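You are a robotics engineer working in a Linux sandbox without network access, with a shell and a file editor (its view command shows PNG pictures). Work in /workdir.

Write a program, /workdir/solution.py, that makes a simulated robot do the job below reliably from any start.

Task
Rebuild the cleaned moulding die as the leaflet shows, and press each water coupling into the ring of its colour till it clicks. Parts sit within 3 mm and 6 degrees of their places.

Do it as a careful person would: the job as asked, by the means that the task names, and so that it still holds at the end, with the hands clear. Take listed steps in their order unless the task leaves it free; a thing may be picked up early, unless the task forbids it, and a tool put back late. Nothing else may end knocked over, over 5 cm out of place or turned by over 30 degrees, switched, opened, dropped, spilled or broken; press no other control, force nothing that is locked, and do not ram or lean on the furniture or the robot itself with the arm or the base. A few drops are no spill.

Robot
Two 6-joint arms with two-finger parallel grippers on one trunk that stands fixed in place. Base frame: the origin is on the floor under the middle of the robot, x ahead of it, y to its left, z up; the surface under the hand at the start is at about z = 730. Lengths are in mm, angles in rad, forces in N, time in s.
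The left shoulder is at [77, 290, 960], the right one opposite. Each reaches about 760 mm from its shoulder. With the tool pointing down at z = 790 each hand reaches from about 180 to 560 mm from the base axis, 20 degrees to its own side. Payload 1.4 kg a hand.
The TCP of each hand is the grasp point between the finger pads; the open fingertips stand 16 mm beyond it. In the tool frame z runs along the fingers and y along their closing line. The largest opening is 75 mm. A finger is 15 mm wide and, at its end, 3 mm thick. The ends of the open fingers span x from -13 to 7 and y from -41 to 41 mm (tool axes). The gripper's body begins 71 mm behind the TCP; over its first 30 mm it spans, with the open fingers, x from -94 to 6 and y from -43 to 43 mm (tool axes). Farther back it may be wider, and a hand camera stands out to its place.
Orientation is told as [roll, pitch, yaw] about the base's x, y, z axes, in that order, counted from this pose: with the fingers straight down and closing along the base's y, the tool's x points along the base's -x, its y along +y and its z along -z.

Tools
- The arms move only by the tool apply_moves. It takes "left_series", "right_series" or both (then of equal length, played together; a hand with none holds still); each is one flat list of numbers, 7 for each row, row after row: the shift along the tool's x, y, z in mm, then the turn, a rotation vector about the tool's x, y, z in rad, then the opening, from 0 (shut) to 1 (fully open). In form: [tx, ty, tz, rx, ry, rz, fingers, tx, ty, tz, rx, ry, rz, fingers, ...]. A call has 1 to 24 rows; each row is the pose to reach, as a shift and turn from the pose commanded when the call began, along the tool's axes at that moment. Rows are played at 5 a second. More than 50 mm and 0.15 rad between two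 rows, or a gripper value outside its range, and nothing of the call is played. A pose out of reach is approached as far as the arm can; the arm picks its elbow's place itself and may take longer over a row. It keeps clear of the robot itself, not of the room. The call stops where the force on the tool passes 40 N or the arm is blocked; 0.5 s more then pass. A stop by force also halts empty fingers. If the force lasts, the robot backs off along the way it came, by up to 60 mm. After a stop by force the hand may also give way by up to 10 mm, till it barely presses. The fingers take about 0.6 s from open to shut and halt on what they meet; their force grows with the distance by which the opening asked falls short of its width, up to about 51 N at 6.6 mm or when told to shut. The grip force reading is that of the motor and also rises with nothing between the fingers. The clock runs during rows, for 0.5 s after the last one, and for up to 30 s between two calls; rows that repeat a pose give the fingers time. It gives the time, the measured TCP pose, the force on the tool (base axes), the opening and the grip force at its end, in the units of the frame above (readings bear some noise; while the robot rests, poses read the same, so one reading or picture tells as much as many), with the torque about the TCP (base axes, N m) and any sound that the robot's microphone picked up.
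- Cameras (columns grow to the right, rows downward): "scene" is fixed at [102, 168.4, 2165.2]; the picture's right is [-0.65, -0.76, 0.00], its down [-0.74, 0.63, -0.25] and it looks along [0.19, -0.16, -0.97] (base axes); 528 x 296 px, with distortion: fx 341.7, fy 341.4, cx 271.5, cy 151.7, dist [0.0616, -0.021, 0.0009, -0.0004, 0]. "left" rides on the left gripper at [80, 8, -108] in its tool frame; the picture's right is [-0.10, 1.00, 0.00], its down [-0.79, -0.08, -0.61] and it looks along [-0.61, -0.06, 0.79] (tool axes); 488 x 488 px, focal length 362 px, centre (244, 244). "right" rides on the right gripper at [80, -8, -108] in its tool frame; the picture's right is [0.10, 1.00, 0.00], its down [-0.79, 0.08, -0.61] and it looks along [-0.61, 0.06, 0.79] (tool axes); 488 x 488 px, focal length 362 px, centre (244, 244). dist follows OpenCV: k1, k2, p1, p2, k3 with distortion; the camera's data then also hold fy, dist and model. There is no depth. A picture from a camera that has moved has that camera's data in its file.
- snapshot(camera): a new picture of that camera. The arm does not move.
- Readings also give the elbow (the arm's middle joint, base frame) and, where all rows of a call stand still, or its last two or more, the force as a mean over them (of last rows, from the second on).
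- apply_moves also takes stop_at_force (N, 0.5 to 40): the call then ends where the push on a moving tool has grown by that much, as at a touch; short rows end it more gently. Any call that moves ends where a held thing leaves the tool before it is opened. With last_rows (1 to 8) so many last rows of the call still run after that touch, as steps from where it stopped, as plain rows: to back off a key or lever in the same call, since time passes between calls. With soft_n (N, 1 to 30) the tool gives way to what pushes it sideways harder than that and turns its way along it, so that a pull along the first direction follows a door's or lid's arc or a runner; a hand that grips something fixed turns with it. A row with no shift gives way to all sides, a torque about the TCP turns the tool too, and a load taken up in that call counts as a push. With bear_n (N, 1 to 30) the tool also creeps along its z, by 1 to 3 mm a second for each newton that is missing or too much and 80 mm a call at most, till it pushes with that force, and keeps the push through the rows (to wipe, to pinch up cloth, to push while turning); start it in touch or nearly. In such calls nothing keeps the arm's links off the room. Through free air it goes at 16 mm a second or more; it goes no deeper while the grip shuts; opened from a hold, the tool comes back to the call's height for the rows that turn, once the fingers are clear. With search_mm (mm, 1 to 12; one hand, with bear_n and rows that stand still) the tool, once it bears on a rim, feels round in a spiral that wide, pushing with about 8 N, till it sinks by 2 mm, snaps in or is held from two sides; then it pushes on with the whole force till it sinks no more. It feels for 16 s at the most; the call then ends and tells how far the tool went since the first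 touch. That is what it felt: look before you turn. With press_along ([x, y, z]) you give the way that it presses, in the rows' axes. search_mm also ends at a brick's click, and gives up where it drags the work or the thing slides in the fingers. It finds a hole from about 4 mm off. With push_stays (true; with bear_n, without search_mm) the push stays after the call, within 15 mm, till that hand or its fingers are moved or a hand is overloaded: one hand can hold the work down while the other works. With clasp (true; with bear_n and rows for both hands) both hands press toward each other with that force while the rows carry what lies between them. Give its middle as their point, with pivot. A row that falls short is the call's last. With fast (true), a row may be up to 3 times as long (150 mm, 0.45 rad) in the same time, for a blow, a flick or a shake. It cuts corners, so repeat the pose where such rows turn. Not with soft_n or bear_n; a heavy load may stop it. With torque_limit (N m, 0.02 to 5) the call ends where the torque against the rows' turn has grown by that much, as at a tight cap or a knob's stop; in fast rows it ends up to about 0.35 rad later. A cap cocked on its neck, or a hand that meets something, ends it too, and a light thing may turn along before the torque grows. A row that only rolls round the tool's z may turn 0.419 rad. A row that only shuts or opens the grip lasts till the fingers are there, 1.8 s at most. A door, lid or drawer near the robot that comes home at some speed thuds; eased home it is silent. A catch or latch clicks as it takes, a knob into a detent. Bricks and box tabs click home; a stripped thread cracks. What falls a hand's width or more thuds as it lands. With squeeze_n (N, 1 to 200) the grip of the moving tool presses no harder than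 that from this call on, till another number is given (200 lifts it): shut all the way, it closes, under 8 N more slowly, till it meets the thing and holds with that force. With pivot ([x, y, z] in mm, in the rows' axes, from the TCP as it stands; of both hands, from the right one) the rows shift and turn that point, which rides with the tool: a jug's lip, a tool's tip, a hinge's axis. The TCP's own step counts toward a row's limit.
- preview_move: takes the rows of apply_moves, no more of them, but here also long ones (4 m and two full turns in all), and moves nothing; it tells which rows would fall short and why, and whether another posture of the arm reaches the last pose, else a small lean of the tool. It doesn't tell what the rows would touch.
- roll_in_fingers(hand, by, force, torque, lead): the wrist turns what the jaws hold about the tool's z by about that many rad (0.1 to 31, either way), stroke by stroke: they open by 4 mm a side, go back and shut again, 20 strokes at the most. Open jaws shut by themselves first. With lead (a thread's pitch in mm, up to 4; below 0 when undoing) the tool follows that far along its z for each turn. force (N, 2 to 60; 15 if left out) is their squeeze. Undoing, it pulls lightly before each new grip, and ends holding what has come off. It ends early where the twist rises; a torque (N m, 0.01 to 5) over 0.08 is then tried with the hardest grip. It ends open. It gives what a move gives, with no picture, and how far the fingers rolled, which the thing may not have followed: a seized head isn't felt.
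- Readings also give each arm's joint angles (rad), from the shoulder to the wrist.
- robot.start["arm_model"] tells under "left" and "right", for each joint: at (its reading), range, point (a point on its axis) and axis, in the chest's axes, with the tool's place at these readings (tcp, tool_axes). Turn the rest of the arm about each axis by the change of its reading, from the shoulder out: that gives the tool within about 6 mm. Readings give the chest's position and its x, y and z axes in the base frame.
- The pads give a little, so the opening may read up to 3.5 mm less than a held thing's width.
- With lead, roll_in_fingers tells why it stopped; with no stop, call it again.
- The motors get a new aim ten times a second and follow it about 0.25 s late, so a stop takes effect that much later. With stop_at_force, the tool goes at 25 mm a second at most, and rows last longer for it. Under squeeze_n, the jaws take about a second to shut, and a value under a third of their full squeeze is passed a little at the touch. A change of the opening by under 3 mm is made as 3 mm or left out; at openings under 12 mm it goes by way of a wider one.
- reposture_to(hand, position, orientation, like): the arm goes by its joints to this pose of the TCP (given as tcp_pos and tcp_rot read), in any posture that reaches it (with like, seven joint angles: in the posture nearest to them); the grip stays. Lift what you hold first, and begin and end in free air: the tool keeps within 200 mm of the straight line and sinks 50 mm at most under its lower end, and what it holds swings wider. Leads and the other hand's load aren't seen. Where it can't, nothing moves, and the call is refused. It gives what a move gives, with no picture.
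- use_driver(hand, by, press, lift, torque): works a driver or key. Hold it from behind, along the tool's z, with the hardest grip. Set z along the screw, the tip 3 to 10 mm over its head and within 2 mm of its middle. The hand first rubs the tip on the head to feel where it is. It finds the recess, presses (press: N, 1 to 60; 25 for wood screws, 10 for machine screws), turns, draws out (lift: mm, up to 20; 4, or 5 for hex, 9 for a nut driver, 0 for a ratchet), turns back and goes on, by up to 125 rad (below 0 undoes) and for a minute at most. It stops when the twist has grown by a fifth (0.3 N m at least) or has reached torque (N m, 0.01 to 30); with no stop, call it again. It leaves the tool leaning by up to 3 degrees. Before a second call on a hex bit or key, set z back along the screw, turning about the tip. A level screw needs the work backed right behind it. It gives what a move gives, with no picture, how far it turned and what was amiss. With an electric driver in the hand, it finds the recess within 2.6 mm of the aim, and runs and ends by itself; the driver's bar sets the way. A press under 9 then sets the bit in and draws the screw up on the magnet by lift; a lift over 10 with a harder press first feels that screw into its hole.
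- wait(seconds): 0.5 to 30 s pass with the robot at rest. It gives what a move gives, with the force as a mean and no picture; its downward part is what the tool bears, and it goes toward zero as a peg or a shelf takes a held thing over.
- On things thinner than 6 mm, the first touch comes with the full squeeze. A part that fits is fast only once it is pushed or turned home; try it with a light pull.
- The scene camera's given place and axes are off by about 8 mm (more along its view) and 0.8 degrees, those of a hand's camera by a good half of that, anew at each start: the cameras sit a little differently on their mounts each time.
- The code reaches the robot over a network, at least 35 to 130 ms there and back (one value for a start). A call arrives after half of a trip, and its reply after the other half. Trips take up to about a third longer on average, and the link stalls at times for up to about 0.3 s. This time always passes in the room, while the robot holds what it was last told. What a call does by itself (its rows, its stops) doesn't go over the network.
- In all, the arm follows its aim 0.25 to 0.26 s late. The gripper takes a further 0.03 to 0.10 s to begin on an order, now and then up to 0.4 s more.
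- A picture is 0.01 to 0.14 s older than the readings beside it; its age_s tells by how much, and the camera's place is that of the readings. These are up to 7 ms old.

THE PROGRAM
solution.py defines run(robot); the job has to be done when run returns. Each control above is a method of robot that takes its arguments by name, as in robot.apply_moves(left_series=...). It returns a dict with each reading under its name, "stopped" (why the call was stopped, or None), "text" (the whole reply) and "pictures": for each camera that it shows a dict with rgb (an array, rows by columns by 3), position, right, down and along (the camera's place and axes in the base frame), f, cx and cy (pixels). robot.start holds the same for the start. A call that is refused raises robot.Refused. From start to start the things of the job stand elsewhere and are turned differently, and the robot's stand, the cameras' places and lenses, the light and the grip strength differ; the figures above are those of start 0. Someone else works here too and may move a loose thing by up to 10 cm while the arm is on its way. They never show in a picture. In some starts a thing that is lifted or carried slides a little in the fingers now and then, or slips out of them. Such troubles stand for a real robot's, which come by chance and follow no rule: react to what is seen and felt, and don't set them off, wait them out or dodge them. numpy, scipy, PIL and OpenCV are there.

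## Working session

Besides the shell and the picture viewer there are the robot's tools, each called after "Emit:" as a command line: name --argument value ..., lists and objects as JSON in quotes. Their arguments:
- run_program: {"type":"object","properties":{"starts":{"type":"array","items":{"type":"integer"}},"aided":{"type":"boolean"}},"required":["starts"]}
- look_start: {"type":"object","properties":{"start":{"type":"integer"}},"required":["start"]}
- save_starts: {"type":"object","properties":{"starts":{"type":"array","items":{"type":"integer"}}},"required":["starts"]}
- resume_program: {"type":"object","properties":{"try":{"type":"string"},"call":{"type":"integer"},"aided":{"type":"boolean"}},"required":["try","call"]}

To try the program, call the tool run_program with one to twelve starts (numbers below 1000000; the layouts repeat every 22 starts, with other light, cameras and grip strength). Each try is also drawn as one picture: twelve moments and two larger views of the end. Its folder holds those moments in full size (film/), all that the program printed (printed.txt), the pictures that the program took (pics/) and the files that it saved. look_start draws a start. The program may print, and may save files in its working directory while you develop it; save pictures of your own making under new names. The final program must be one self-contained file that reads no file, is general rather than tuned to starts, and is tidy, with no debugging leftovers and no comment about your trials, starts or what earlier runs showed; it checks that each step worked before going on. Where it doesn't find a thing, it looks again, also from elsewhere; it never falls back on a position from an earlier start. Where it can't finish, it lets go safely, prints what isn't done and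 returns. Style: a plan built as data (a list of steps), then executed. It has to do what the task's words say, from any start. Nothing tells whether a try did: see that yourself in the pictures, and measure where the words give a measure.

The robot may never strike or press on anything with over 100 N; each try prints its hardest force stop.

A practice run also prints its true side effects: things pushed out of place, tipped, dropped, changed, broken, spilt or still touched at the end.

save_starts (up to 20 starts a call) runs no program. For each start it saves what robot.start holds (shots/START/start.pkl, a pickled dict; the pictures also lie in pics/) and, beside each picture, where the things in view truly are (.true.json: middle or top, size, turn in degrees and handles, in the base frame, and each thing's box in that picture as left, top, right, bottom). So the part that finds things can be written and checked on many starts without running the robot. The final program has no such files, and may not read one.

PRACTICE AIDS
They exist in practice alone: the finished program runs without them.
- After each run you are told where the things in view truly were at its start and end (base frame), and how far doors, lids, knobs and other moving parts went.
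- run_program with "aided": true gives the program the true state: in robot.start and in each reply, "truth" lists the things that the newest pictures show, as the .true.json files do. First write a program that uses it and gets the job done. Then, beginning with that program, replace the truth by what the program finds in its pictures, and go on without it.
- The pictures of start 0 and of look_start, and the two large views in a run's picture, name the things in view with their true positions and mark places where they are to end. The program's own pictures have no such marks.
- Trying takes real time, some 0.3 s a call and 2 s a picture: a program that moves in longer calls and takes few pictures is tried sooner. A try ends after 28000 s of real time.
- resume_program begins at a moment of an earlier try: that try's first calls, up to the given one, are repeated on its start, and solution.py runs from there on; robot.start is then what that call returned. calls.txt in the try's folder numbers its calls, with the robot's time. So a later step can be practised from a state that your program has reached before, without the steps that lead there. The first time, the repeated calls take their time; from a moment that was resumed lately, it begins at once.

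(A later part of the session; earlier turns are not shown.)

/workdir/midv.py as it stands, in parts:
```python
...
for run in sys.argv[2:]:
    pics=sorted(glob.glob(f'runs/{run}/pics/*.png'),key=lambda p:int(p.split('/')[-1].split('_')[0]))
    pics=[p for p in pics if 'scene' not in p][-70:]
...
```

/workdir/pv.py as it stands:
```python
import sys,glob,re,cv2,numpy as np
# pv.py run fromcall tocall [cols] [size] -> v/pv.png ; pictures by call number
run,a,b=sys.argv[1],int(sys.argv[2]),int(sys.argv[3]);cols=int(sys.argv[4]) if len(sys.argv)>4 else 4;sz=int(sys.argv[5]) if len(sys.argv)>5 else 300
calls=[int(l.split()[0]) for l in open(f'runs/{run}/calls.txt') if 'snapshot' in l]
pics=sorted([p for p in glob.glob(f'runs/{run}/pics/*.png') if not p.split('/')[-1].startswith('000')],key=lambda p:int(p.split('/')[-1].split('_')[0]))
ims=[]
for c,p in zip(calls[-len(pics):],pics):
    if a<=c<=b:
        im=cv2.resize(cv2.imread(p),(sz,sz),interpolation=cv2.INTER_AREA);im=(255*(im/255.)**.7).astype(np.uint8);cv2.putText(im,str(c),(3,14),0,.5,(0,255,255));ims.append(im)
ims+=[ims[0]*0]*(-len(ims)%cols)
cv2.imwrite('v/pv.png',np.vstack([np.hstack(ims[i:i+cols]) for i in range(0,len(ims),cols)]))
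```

```bash
cd /workdir; cat src/h_arm.py src/i_look.py
```

```text
# -------------------------------------------------------------- moving an arm

ROWS_PER_CALL = 24
FRICTION = 1e-3 * np.array([4, 10.5, 9, 7, 3, 4])       # rad, by which the joints trail their command
TREMBLE = 0.018 * np.array([0.6, 1, -1, 1, 1, 1])       # rad, a little more than the joints stick


class Trouble(Exception):
    """Something did not go as planned."""


class Stopped(Trouble):
    """An arm did not get where it was told to go."""


class Dropped(Trouble):
    """A hand that should hold a part is empty."""


def trunk_room(tools, shoulder):
    """How far the hand, at frames in the base frame, stays from the robot's cross-beam and its own foot."""
    points = apply(tools, [[0, 0, 0], [-44, 0, -70], [-44, 0, -220], [80, 0, -108]])
    beam = np.hypot(np.maximum(points[..., 0] - 145, 0), points[..., 2] - 840) - [72, 96, 126, 48]
    return np.minimum(beam, norm(points[..., :2] - shoulder[:2]) - [135, 160, 150, 100]).min(-1)


def count_near(tools, others, distance, angle):
    """For each frame: how many of the others lie within a distance and an angle of it."""
    near = [(norm(tools[:, :3, 3] - other[:3, 3]) < distance)
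            & ((tools[:, :3, :3] * other[:3, :3]).sum((1, 2)) > 1 + 2 * np.cos(angle)) for other in others]
    return np.sum(near, 0)


class Arm:
    """One arm, moved in world coordinates through its calibration."""

    def __init__(self, robot, side, base):
        self.robot, self.side, self.sign = robot, side, 1 if side == "left" else -1
        self.reply, self.chain = robot.start, Chain(robot.start, side)
        picture = robot.start["pictures"][side]
        self.lens = Lens(picture)
        self.cal = Calibration(self.chain, inv(self.read) @ picture_frame(picture), base)
        self.posture = self.command = self.q            # where the joints should be, and what they are told
        self.trim, self.trend = np.zeros((2, 6))        # what they are told on top, and which way they last went
        self.force, self.point = 0.0, np.zeros(3)       # the upward force (N) that a point of the tool exerts
        self.opening, self.in_step, self.clicks = OPENING, True, 0
        self.refused, self.failed = [], []              # frames that were not reached, and where a grip went wrong

    def reading(self, name):
        return np.array(self.reply[f"{self.side}_{name}"], float)

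    @property
    def read(self):
        return frame(Rotation.from_euler("xyz", self.reading("tcp_rot")).as_matrix() @ DOWN, self.reading("tcp_pos"))

    @property
    def q(self):
        return self.chain.inverse(self.read)

    @property
    def gap(self):
        return float(self.reading("finger_gap"))

    @property
    def tool(self):
        return self.cal.tool(self.q, self.trend)

    @property
    def aim(self):
        """Where the tool was last told to be."""
        return self.cal.tool(self.posture)

    @property
    def foot(self):
        return apply(self.cal.foot(self.cal.x), self.chain.shoulder)

    def radial(self, point):
        return np.arctan2(*(point - self.foot).T[1::-1])

    def rows(self, commands):
        moves = inv(self.chain.forward(self.command)) @ self.chain.forward(commands)
        turns = turn_of(moves[:, :3, :3])
        for before, after in zip(turns, turns[1:]):
            if norm(after - before) > np.pi:
                after -= 2 * np.pi * unit(after)
        table = np.c_[moves[:, :3, 3], turns, np.full(len(moves), self.opening / OPENING)]
        return {f"{self.side}_series": table.ravel().tolist()}

    def send(self, commands):
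        """Gives the joints their commands, one a row."""
        while len(commands):
            count = max(1, (np.abs(commands[:ROWS_PER_CALL] - self.command).sum(1) < 2.5).cumprod().sum())
            try:
                self.reply = self.robot.apply_moves(**self.rows(commands[:count]))
            except self.robot.Refused as refusal:
                self.lose_command()
                raise Stopped(f"{self.side} arm: {refusal}") from refusal
            self.command, commands, text = commands[count - 1], commands[count:], self.reply["text"]
            self.clicks += bool(re.search("heard.*(snap|click)", text))
            if self.reply["stopped"] or "out of reach" in text:
                self.lose_command()
                kind = Dropped if "left the tool" in text else Stopped
                raise kind(f"{self.side} arm: {(self.reply['stopped'] or 'out of reach').split(';')[0]}")
            if self.opening == 0 and self.gap < 3:
                self.posture = self.q
                raise Dropped(f"the {self.side} hand is empty")

    def play(self, postures, force=None, shake=None):
        """Goes through postures, one a row, while the force changes evenly.

        Each joint is told more by what friction and force take from it.
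        """
        postures, force = np.asarray(postures), self.force if force is None else force
        trends = [self.trend]
        for step in np.diff([self.posture, *postures], axis=0):
            trends.append(np.clip(trends[-1] + step / 0.002, -1, 1))
        forces = np.linspace(self.force, force, len(postures) + 1)[1:, None]
        commands = postures + self.trim + forces * self.chain.give(postures, self.point)
        self.force, self.posture, self.trend = force, postures[-1], trends[-1] * (shake is None)
        self.send(commands + (FRICTION * trends[1:] if shake is None else shake))

    def bear(self, force, rows=2):
        """Changes the upward force, where the tool stands."""
        self.play([self.posture] * rows, force)

    def relax(self):
        """Takes off whatever the joints push with."""
        self.posture, self.trend = self.q, np.zeros(6)
        self.bear(0.0)

    def lose_command(self):
        """After the robot has stopped by itself, the measured pose has to stand in for the commanded one."""
        self.posture = self.command = self.q
        self.force, self.trim, self.trend, self.in_step = 0.0, np.zeros(6), np.zeros(6), False

    def regain_command(self):
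        tool = self.chain.forward(self.command)
        with contextlib.suppress(self.robot.Refused):
            self.reply = self.robot.reposture_to(
                hand=self.side, position=tool[:3, 3].tolist(), like=self.reading("joint angles").tolist(),
                orientation=Rotation.from_matrix(tool[:3, :3] @ DOWN).as_euler("xyz").tolist())
            self.in_step = True

    def way(self, start, end, pace):
        """Postures along a line in joint space, at most pace mm apart."""
        ends = self.chain.forward(np.linspace(start, end, 9))
        moves = difference(ends[1:], ends[:-1])
        count = 8 * max(norm(moves[:, :3]).max() / pace, norm(moves[:, 3:]).max() / 0.12)
        return np.linspace(start, end, int(max(count, np.abs(end - start).max() / 0.13)) + 2)[1:]

    def line(self, start, end, pace):
        """Postures along a straight line between two frames."""
        move = difference(end, start)
        count = int(max(norm(move[:3]) / pace, norm(move[3:]) / 0.08)) + 1
        return self.cal.joints(nudged(start, np.arange(1, count + 1)[:, None] / count * move))

    def slide(self, tool, pace=5.0, force=None):
        """Moves along a straight line."""
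        self.play(self.line(self.aim, tool, pace), force)

    def can_follow(self, postures):
        try:
            return "fall short" not in self.robot.preview_move(**self.rows(postures))["text"]
        except self.robot.Refused:
            return False

    def go(self, tool, heights, opening, points):
        """Takes points that ride with the tool over whatever stands in the way to a frame; False if no way is found.

        The fingers take the new opening once the hand has risen.
        """
        if not self.in_step:
            self.regain_command()
        for across in itertools.islice(self.routes(tool, heights, points), 5):
            rising = self.line(self.aim, across[0], 20)
            onward = [rising[-1]]
            for q in self.cal.joints(across[1:]):
                onward += [onward[-1], *self.way(onward[-1], q, 40 if opening else 25)]
            onward += [onward[-1]] * 2 + [*self.line(across[-1], tool, 15)] + [self.cal.joints(tool)] * 2
            postures = np.vstack([rising, onward[1:]])
            if self.can_follow(postures[np.linspace(0, len(postures) - 1, 20).astype(int)]):
                self.trim = np.zeros(6)
                try:
                    if opening != self.opening:
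                        self.play(rising)
                        self.opening, postures = opening, onward
                    self.play(postures)
                    return True
                except Stopped as trouble:
                    print(trouble)
                    break
        self.refused.append(tool)
        return False

    def tremble(self):
        """Comes to rest with a dying shake, which frees the joints from their friction."""
        swings = np.repeat(np.linspace(1, 0, 10) * (-1.0) ** np.arange(10), 2)
        self.play([self.posture] * len(swings), shake=swings[:, None] * TREMBLE)

    def miss(self, point):
        """What a point of the tool lacks of being where it should be."""
        return apply(self.aim, point) - apply(self.tool, point)

    def make_up(self, nudge):
        """Tells the joints that much more from now on."""
        self.trim = self.trim + self.cal.joints(nudged(self.aim, nudge)) - self.cal.joints(self.aim)

    def settle(self, tool, point):
        """Brings a point of the tool to rest where this frame has it."""
        self.slide(tool, 10)
        for _ in range(3):
            self.tremble()
            if norm(self.miss(point) * [1, 1, 0.2]) < 1.2:
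                break
            self.make_up(0.7 * difference(self.aim, self.tool))

    def creep(self, tool, point):
        """Steers a point of the tool down along a straight line in small steps; False if something holds it up."""
        for posture in self.line(self.aim, tool, 3):
            self.play([posture])
            if self.miss(point)[2] < -7:
                return False
            self.make_up(np.r_[np.clip(0.45 * self.miss(point), -1, 1), 0, 0, 0])
        return True

    def approach(self, tool, point, within, back=EZ):
        """Creeps to a frame, and again from a little farther back as long as it ends too far aside."""
        for tries_left in (2, 1, 0):
            if not self.creep(tool, point):
                return False
            if norm(self.miss(point)[:2]) < within or not tries_left:
                return True
            self.slide(shifted(tool, 11 * back))

    def grip(self, opening):
        self.opening = float(np.clip(opening, 0, OPENING))
        self.send(np.array([self.command] * 3))

    def look(self):
        picture = self.robot.snapshot(camera=self.side)["pictures"][self.side]
        mount = self.cal.mount()
        view = View(picture["rgb"], self.lens, self.tool @ mount, self.lens.free(mount, self.gap))
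        view.readings = self.q, self.trend
        return view

    def can_reach(self, tools, least):
        """Whether the joints have room at these frames, the hand is clear of the robot and none was refused."""
        room = trunk_room(inv(self.cal.foot(self.cal.x)) @ tools, self.chain.shoulder)
        good = (self.cal.margin(tools) > least) & (room > 0)
        close = good & (room < 60)
        if close.any():
            good[close] = trunk_room(self.chain.forward(self.cal.joints(tools[close])), self.chain.shoulder) > 0
        return good & (count_near(tools, self.refused, 60, 0.32) == 0) if least > 0 else good

    def ascent(self, tool, level):
        """Frames on the way from this one up to a level: straight up as far as the arm reaches, then drawn in."""
        upright = shifted(tool, steps(0, max(level - tool[2, 3], 0), 5)[:, None] * EZ)
        reached = (self.cal.margin(upright) > 0.01).cumprod().sum()
        if reached == len(upright):
            return upright[-1:]
        drawn = shifted(upright[-1], steps(10, 120, 10)[:, None] * unit((self.foot - tool[:3, 3]) * [1, 1, 0]))
        return np.array([upright[max(reached - 1, 0)], drawn[(self.cal.margin(drawn) > 0.03).argmax()]])

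    def routes(self, tool, heights, points):
        """Yields the frames to pass between rising from here and sinking to a frame, no higher than needed."""
        start, heights = self.aim, heights.grown(8)
        bearing = (self.radial(start[:3, 3]) + self.radial(tool[:3, 3])) / 2
        middle = frame(tool_axes(bearing, 0.15), self.foot + 330 * (turn(bearing * EZ) @ EX))
        for at_ends, level in itertools.product((13, 3, -np.inf), (-20, 5, 30, 50, 70, 90, 110, 135, 160)):
            up, down = self.ascent(start, level), self.ascent(tool, level)[::-1]
            middle[2, 3] = max(level, 100)
            for across in (np.array([*up, *down]), np.array([*up, middle, *down])):
                corners = self.cal.joints(across)
                passed = self.cal.tool(np.linspace(corners[:-1], corners[1:], 50, axis=1))
                room, main = heights.headroom(apply(passed, points)), slice(len(up) - 1, len(passed) + 1 - len(down))
                if (self.can_reach(np.concatenate(passed[main])[3:], 0.0 if at_ends == 13 else -0.05).all()
                        and room[main].min() > 13 and room.min() > at_ends):
                    yield across


# ---------------------------------------------------------- where to look from

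def viewpoints(arm, targets, distances, heights, leans=(-0.25, 0.0, 0.25, 0.5), rolls=(0.0,), room=25):
    """Tool frames in reach and clear of things that put one of the targets before the fingertips."""
    targets, yaws = np.atleast_2d(targets), np.linspace(-1.5, 1.5, 9)
    index, distance, yaw, lean, roll = combinations(np.arange(len(targets)), distances, yaws, leans, rolls)
    axes, mount = tool_axes(arm.radial(targets[index]) + yaw, lean, roll), arm.cal.mount()
    spot = mount[:3, 3] + distance[:, None] * (mount[:3, :3] @ unit([0, -0.28, 1]))
    tools = frame(axes, targets[index] - (axes @ spot[..., None])[..., 0])
    tools = tools[arm.can_reach(tools, 0.1)]
    return tools[heights.grown(25).headroom(apply(tools, hand_points(OPENING - 30, mount)[::3])) > room]


def sight(arm, tools, points, heights):
    """For each frame and point: how sharply the camera would see it, and from which direction."""
    cameras = tools @ arm.cal.mount()
    local = apply(inv(cameras), points)
    rays = cameras[:, None, :3, 3] - points
    free = sample(arm.lens.free(arm.cal.mount(), OPENING), arm.lens.project(local * [1.08, 1.08, 1]))
    sharp = (free > 0) * (local[..., 2] > 60)
    rays, distance = unit(rays), norm(rays)
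    for along in (6, 14, 24, 36, 50, 70, 95):
        passing = points + along * rays
        sharp = sharp * (passing[..., 2] > heights.at(passing))
    return sharp * np.clip(rays[..., 2] * 2.5 - 0.5, 0, 1) * 250 / np.maximum(distance, 200), rays


def tour(arm, tools, points, heights, count):
    """Yields frames, one after the other, that add most to seeing the points from many sides."""
    sharp, rays = sight(arm, tools, points, heights)
    worth = sharp.copy()
    for _ in range(min(count, len(tools))):
        travel = np.abs(arm.cal.joints(tools) - arm.posture).max(1)
        best = np.argmax(worth.sum(1) * (1 - 0.06 * travel))
        yield tools[best]
        alike = np.exp(((rays * rays[best]).sum(-1) - 1) / 0.09)
        worth *= 1 - np.minimum(sharp[best], 1) * (0.35 + 0.6 * alike)
        worth[best] = 0
```

```bash
cd /workdir; sed -n 1,40p solution.py; cat src/g_wsearch.py; cat fin.sh; cat runs/030_start61/printed.txt; cat runs/030_start58/printed.txt
```

```text
"""Rebuilds the moulding die as its leaflet shows, and presses the water couplings home.

Both arms are first calibrated against pictures of the die, and the hand cameras find all the parts.
Then the steps of PLAN are carried out in their order. A part is looked at closely before it is gripped,
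in the fingers above its hole, and again once it is let go. One that cannot go to its hole in a single
grip is set down on the way and gripped anew; one that has been moved or has slipped is sought again.

Lengths are in mm, angles in rad and forces in N.
"""
import contextlib
import functools
import itertools
import re
from collections import Counter
from dataclasses import dataclass

import cv2
import numpy as np
from scipy.optimize import least_squares
from scipy.spatial.transform import Rotation

# --------------------------------------------------------------------- geometry
# Frames are 4 x 4 matrices; most helpers also take stacks of them.

EX, EY, EZ = np.eye(3)
DOWN = np.diag([-1.0, 1.0, -1.0])


def norm(v):
    return np.linalg.norm(v, axis=-1)


def unit(v):
    v = np.asarray(v, float)
    return v / np.maximum(norm(v), 1e-12)[..., None]


def cross(a, b):
    a, b = np.asarray(a), np.asarray(b)
    return a[..., [1, 2, 0]] * b[..., [2, 0, 1]] - a[..., [2, 0, 1]] * b[..., [1, 2, 0]]



# ------------------------------------------------------------- finding parts

SURE = 0.66     # the merit from which a reading of a part needs no further search


def attitudes(shape):
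    """Groups of ways in which a shape may rest on the bench, the likeliest first."""
    if isinstance(shape, Turned):
        headings = about(EZ, np.arange(20) * np.pi / 10)
        tilted = [np.concatenate([headings @ about(EY, tilt) for tilt in tilts])
                  for tilts in ([np.pi / 2], [0.3], [1.3, 1.9], [0.7, 1.0])]
        return [np.eye(3)[None], *tilted, DOWN[None]]
    headings = about(EZ, np.arange(16) * np.pi / 16)
    tilted = [R @ headings for R in turn(np.array([EX, EY, -EX, -EY]) * 0.33)]
    sideways = [headings @ turn(axis * np.pi / 2) for axis in (EX, EY)]
    on_edge = [sideways[0] @ turn(EZ * np.pi / 4), *(headings @ turn(axis * np.pi / 4) for axis in (EX, EY))]
    return [headings, *tilted, *sideways, *on_edge]


def twins(part):
    """Other names and poses that fill much the same space, so that only edges tell them from this one."""
    if isinstance(part.shape, Turned):
        turns = [DOWN]
    elif part.shape.holes:
        turns = [turn(EZ * np.pi / 2), DOWN, DOWN @ turn(EZ * np.pi / 2)]
    else:
        turns = [*about(EY, np.arange(1, 4) * np.pi / 2)]
    kin = [name for name in SHAPES if name != part.name and "pillar" in name and "pillar" in part.name]
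    return [(part.name, part.pose @ frame(R)) for R in turns] + [(name, part.pose) for name in kin]


def racked(shape):
    """Poses in those holes of the racks that take this shape."""
    if isinstance(shape, Box):
        return []
    stem = shape.z[shape.r.argmax()]
    return [frame(p=[*(rack.middle[:2] + (x, y)), max(MAT + rack.shape.height - stem, MAT + shape.height / 2)])
            for rack in RACKS for x, y, r in rack.shape.holes if r >= shape.r[1]]


def guesses(clue, shape, rotations, ground, count):
    """Resting poses, well apart, at which a shape agrees best with a clue."""
    thick = clue.promise(shape)
    spots = np.argwhere(thick > 0.25)
    spots = spots[np.argsort(-thick[tuple(spots.T)])[:5000]] * clue.pitch + clue.low[:2]
    spots = np.c_[spots, np.zeros(len(spots))]
    skin = shape.skin(max(4.0, shape.reach / 3))
    batches = []
    for R in rotations:
        points = skin @ R.T
        under = points[points[:, 2] < points[:, 2].min() + 25]
        resting = frame(R, spots - ground.headroom(spots[:, None] + under)[:, None] * EZ)
        scores = clue.agreement(shape, resting)
        best = np.argsort(-scores)[:300]
        batches.append((resting[best], scores[best]))
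    poses, scores = joined(batches)
    chosen = []
    while len(chosen) < count and len(scores) and scores.max() > 0.06:
        chosen.append(poses[scores.argmax()])
        apart = norm(poses[:, :2, 3] - chosen[-1][:2, 3]) > 0.6 * shape.reach
        poses, scores = poses[apart], scores[apart]
    return chosen


def nearby(shape, pose):
    """Sets of turns and shifts that may lead from a rough guess to the truth; of a lying part only an end may show."""
    span = steps(-0.42 * shape.reach, 0.42 * shape.reach, 2.1)
    shifts, axis = np.column_stack(combinations(span, span, [0])), pose[:3, 2]
    if isinstance(shape, Box):
        return [(about(pose[:3, np.abs(pose[2, :3]).argmax()], steps(-1.5, 1.5, 0.14)), shifts)]
    turns = about(EZ, steps(-0.3, 0.3, 0.15) if abs(axis[2]) < 1 else [0])
    along, across = combinations(steps(-shape.reach, shape.reach, 2.1), steps(-6, 6, 2))
    lengthwise = along[:, None] * axis + across[:, None] * cross(EZ, axis)
    either_way = [(turns, lengthwise), (turn(np.pi * EZ) @ turns, lengthwise)]
    return [(turns, shifts)] + either_way * int(abs(axis[2]) < 0.1)


def knob_evidence(part, views, others):
    """From -1 to 1: how much more grooved a coupling looks at its upper end than at its lower one."""
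    grooves = [[1.5], [1.5]]
    for view in views:
        eye, hiding = apply(inv(part.pose), view.eye), in_the_way(view, part, others)
        for end, found in zip((1, -1), grooves):
            z, angle = np.meshgrid(1 + end * steps(11.5, 16.5, 0.5), np.arctan2(eye[1], eye[0]) + steps(-0.9, 0.9, 0.2))
            points = apply(part.pose, np.stack([4.4 * np.cos(angle), 4.4 * np.sin(angle), z], -1).reshape(-1, 3))
            if -0.75 < end * unit(eye)[2] < 0.87 and view.sees(points, hiding).mean() > 0.9:
                tone = view.tones(view.project(points)).reshape(z.shape + (3,)).mean((0, 2))
                found.append(np.abs(tone[:-4] - 2 * tone[2:-2] + tone[4:]).max())
    return float(np.clip(np.log(np.mean(grooves[0]) / np.mean(grooves[1])), -1, 1))


def hole_evidence(part, views, others):
    """From -1 to 1: how much better an insert's top shows holes where it should than a quarter turn from there."""
    points, tangents = joined([circle(x, y, part.shape.half[2], r, 12) for x, y, r in part.shape.holes])
    rims = [[1.5], [1.5]]
    for view in views:
        hiding = in_the_way(view, part, others)
        for pose, found in zip(part.pose @ frame(about(EZ, [0, np.pi / 2])), rims):
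            seen = view.sees(apply(pose, points), hiding)
            if unit(view.eye - part.middle) @ pose[:3, 2] > 0.35 and seen.mean() > 0.4:
                pixels, normals = view.normals(apply(pose, points[seen]), tangents[seen] @ pose[:3, :3].T)
                found.append(np.minimum(view.edges(pixels, normals, 2)[1], 12).mean())
    return float(np.clip(np.log(np.mean(rims[0]) / np.mean(rims[1])), -1, 1))


def details(part, views, others):
    """What the small marks that tell which way round a part is add to the merit of its pose."""
    if "coupling" in part.name:
        return 0.06 * (knob_evidence(part, views, others) - 0.6) - 0.1 * (part.pose[2, 2] < -0.8)
    return 0.1 * (hole_evidence(part, views, others) - 1) if "insert" in part.name else 0.0


def overlaps(thing, others):
    def inside(a, b):
        return (b.distance(apply(a.pose, a.shape.core[0])) < -0.5).mean() > 0.1

    return any(inside(thing, other) or inside(other, thing) for other in others
               if norm(other.middle - thing.middle) < other.shape.reach + thing.shape.reach)


class Search:
    """A search for parts in a region: clues suggest where they are, and outlines and colours decide."""

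    def __init__(self, views, known, ground, low, high):
        self.views, self.known, self.solid = views, known, [thing for thing in known if thing not in [DIE] + RACKS]
        self.corners, self.clues = ([*low, TABLE + 1], [*high, 56]), []
        self.ground, self.narrowed = ground, Heights(cv2.erode(ground.cells, np.ones((5, 5), np.uint8)))
        self.rivals, self.sure, self.hints = [], [], []

    def judge(self, name, pose, views):
        """The part fitted from this pose, with its merit."""
        part, others = Thing(SHAPES[name], pose, name), self.known + self.sure
        tilt = 0.003 if abs(pose[2, 2]) > 0.9999 else 0.1
        count, share, _ = fit_thing(part, views, others, (6, 4, 3, 2), [4, 4, 3, tilt, tilt, 0.2])
        skin = apply(part.pose, part.shape.skin(3.0))
        above, sunk = max(self.ground.headroom(skin), 0), max(-self.narrowed.headroom(skin), 0)
        seats = racked(part.shape) + [hint.pose for hint in self.hints]
        afloat = min([above + sunk] + [norm(seat[:3, 3] - part.middle) for seat in seats])
        if above + sunk < 2:
            part.pose = shifted(part.pose, (sunk - above) * EZ)
        agreement = max(clue.agreement(part.shape, part.pose) for clue in self.clues if clue.suits(part.shape))
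        doubt = max(self.clues[0].doubt(part.shape, part.pose) - 0.15, 0)
        part.merit = (share * count / (count + 25) + 0.5 * min(agreement, 0.45) - doubt
                      + 0.03 * (part.pose[2, 2] - np.clip(afloat - 1.5, 0, 5)) + details(part, views, others) - 0.02)
        return part

    def weigh(self, name, pose):
        """The likeliest readings of what lies near this pose."""
        part, others = Thing(SHAPES[name], pose), self.known + self.sure
        views = best_views(self.views, part, others, 7)
        best = self.judge(name, pose, views)
        for turns, shifts in nearby(part.shape, pose):
            if best.merit < SURE:
                trial = self.judge(name, scan(part, views[:5], others, turns, shifts), views)
                best = max(best, trial, key=lambda part: part.merit)
        readings = [best] + [self.judge(*twin, views) for twin in twins(best) if best.merit > 0.3]
        better = max(readings, key=lambda part: part.merit)
        return readings + [self.judge(*twin, views) for twin in twins(better) if better.merit > best.merit + 0.03]

    def choose(self, wanted):
        """The best readings that go together; less proof is asked of a part where it is expected."""
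        chosen = []
        for part in sorted(self.rivals, key=lambda part: -part.merit):
            expected = any(hint.name == part.name and norm(hint.middle - part.middle) < 5
                           and hint.pose[:3, 2] @ part.pose[:3, 2] > 0.97 for hint in self.hints)
            lacking = sum(other.name == part.name for other in chosen) < wanted.count(part.name)
            if (lacking and part.merit > (0.37 if expected else 0.5)
                    and not overlaps(part, chosen if expected else chosen + self.solid)):
                chosen.append(part)
        return chosen

    def find(self, wanted, hints):
        """Readings for the names in a list, as far as they are found; hints are parts where they may well be."""
        def complete(name):
            return sum(part.name == name for part in self.sure) == wanted.count(name)

        def consider(name, pose):
            tried = self.weigh(name, pose)
            self.rivals += tried
            self.sure = [part for part in self.choose(wanted) if part.merit > SURE]
            return max(part.merit for part in tried) > SURE

        self.hints = hints
        for kind in (Votes, Grain):
            if all(complete(name) for name in wanted if kind.suits(SHAPES[name])):
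                break
            clue = kind(self.views, *self.corners, 2.0, self.known)
            self.clues.append(clue)
            for hint in hints:
                consider(hint.name, hint.pose)
            for rank, (name, shape) in itertools.product(range(10), SHAPES.items()):
                if complete(name) or rank >= len(attitudes(shape)) or not clue.suits(shape):
                    continue
                poses = [pose for pose in racked(shape) if rank == 0 and clue.agreement(shape, pose) > 0.1]
                patience = len(poses) + (11 if rank == 0 else 4)
                for pose in poses + guesses(clue, shape, attitudes(shape)[rank], self.narrowed, 20):
                    if patience > 0 and not complete(name) and not overlaps(Thing(shape, pose), self.sure):
                        patience -= not consider(name, pose)
        return self.choose(wanted)
#!/bin/sh
# builds the final solution.py (no dev tail)
cd /workdir; python3 - <<'P'
import glob,re
s=''.join(open(f).read() for f in sorted(glob.glob('src/[a-w]_*.py')))
s=re.sub(r'(?m)^# -{20,} (.*)$',lambda m:'# '+'-'*(77-len(m[1]))+' '+m[1],s)
s=re.sub(r'\n{4,}','\n\n\n',s).rstrip()+'\n'
open('solution.py','w').write(s)
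P
python3 -m py_compile solution.py && wc solution.py && md5sum solution.py
left arm: stopped in row 5 (left hand): the held thing left the tool
there is no place for the short core pin as it is held
there is no place for the short core pin as it is held
there is no place for the short core pin as it is held
there is no place for the short core pin as it is held
done: every part was seen in its place, and every coupling has clicked
the lock block does not go in
the lock block does not go in
the lock block does not go in
the left hand is empty
the blue water coupling does not go in
the blue water coupling does not go in
done: every part was seen in its place, and every coupling has clicked
```

```bash
cd /workdir; python3 pv.py 030_start58 720 1260 10 160; head -5 runs/030_start58/calls.txt; grep -c snapshot runs/030_start58/calls.txt
```

```text
1 0.2 s preview_move
2 3.2 s apply_moves
3 3.3 s preview_move
4 6.0 s apply_moves
5 6.1 s snapshot
206
```

View /workdir/v/pv.png

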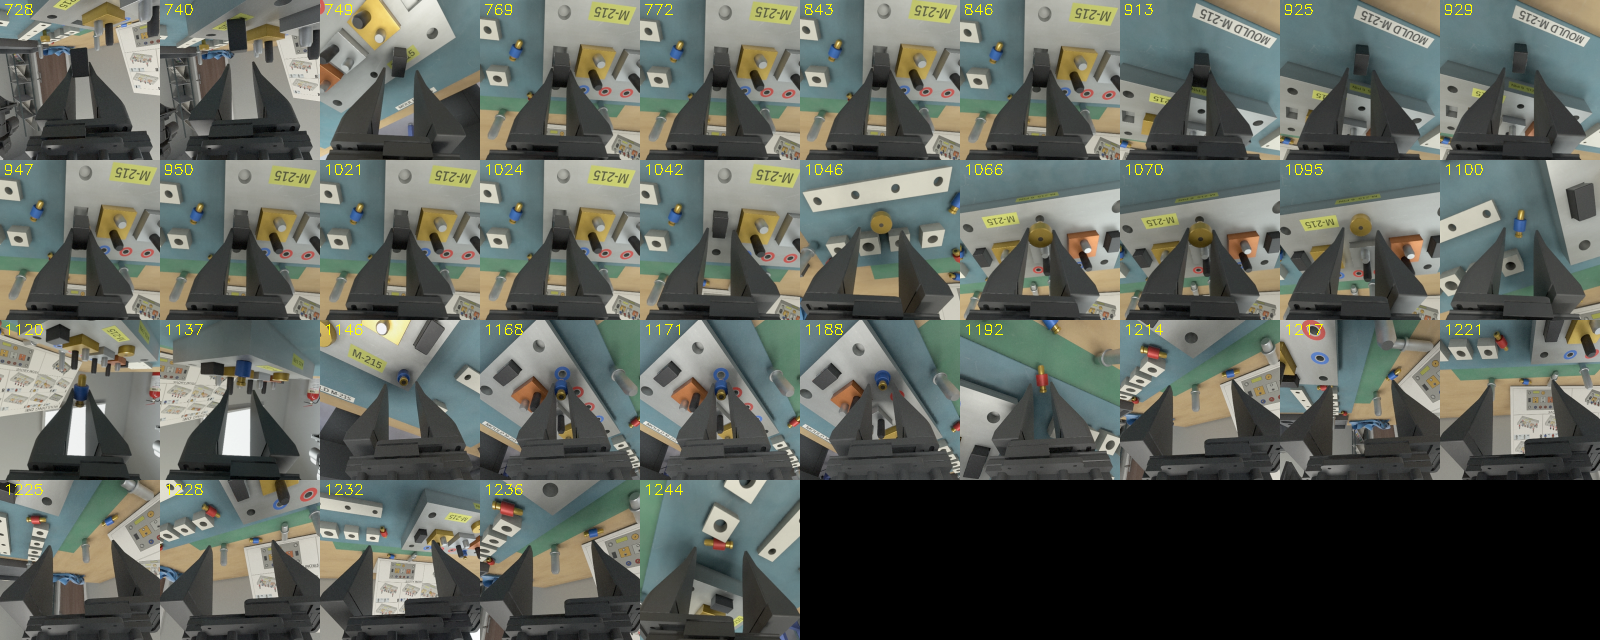

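```bash
cd /workdir; cat > pz.py <<'EOF'
import sys,glob,cv2,numpy as np
# pz.py run x0 y0 w zoom call... -> v/pv.png : zoomed crops of the pictures at these calls
run=sys.argv[1];x0,y0,w,z=map(int,sys.argv[2:6]);want=list(map(int,sys.argv[6:]))
calls=[int(l.split()[0]) for l in open(f'runs/{run}/calls.txt') if 'snapshot' in l]
pics=sorted([p for p in glob.glob(f'runs/{run}/pics/*.png') if not p.split('/')[-1].startswith('000')],key=lambda p:int(p.split('/')[-1].split('_')[0]))
ims=[]
for c,p in zip(calls[-len(pics):],pics):
    if c in want:
        im=cv2.resize(cv2.imread(p)[y0:y0+w,x0:x0+w],None,fx=z,fy=z,interpolation=cv2.INTER_CUBIC);im=(255*(im/255.)**.55).astype(np.uint8);cv2.putText(im,str(c),(3,14),0,.5,(0,255,255));ims.append(im)
ims+=[ims[0]*0]*(-len(ims)%4)
cv2.imwrite('v/pv.png',np.vstack([np.hstack(ims[i:i+4]) for i in range(0,len(ims),4)]))
EOF
python3 pz.py 030_start58 180 130 130 3 769 772 843 846 947 950 1024 1042
```

```text
(no output)
```

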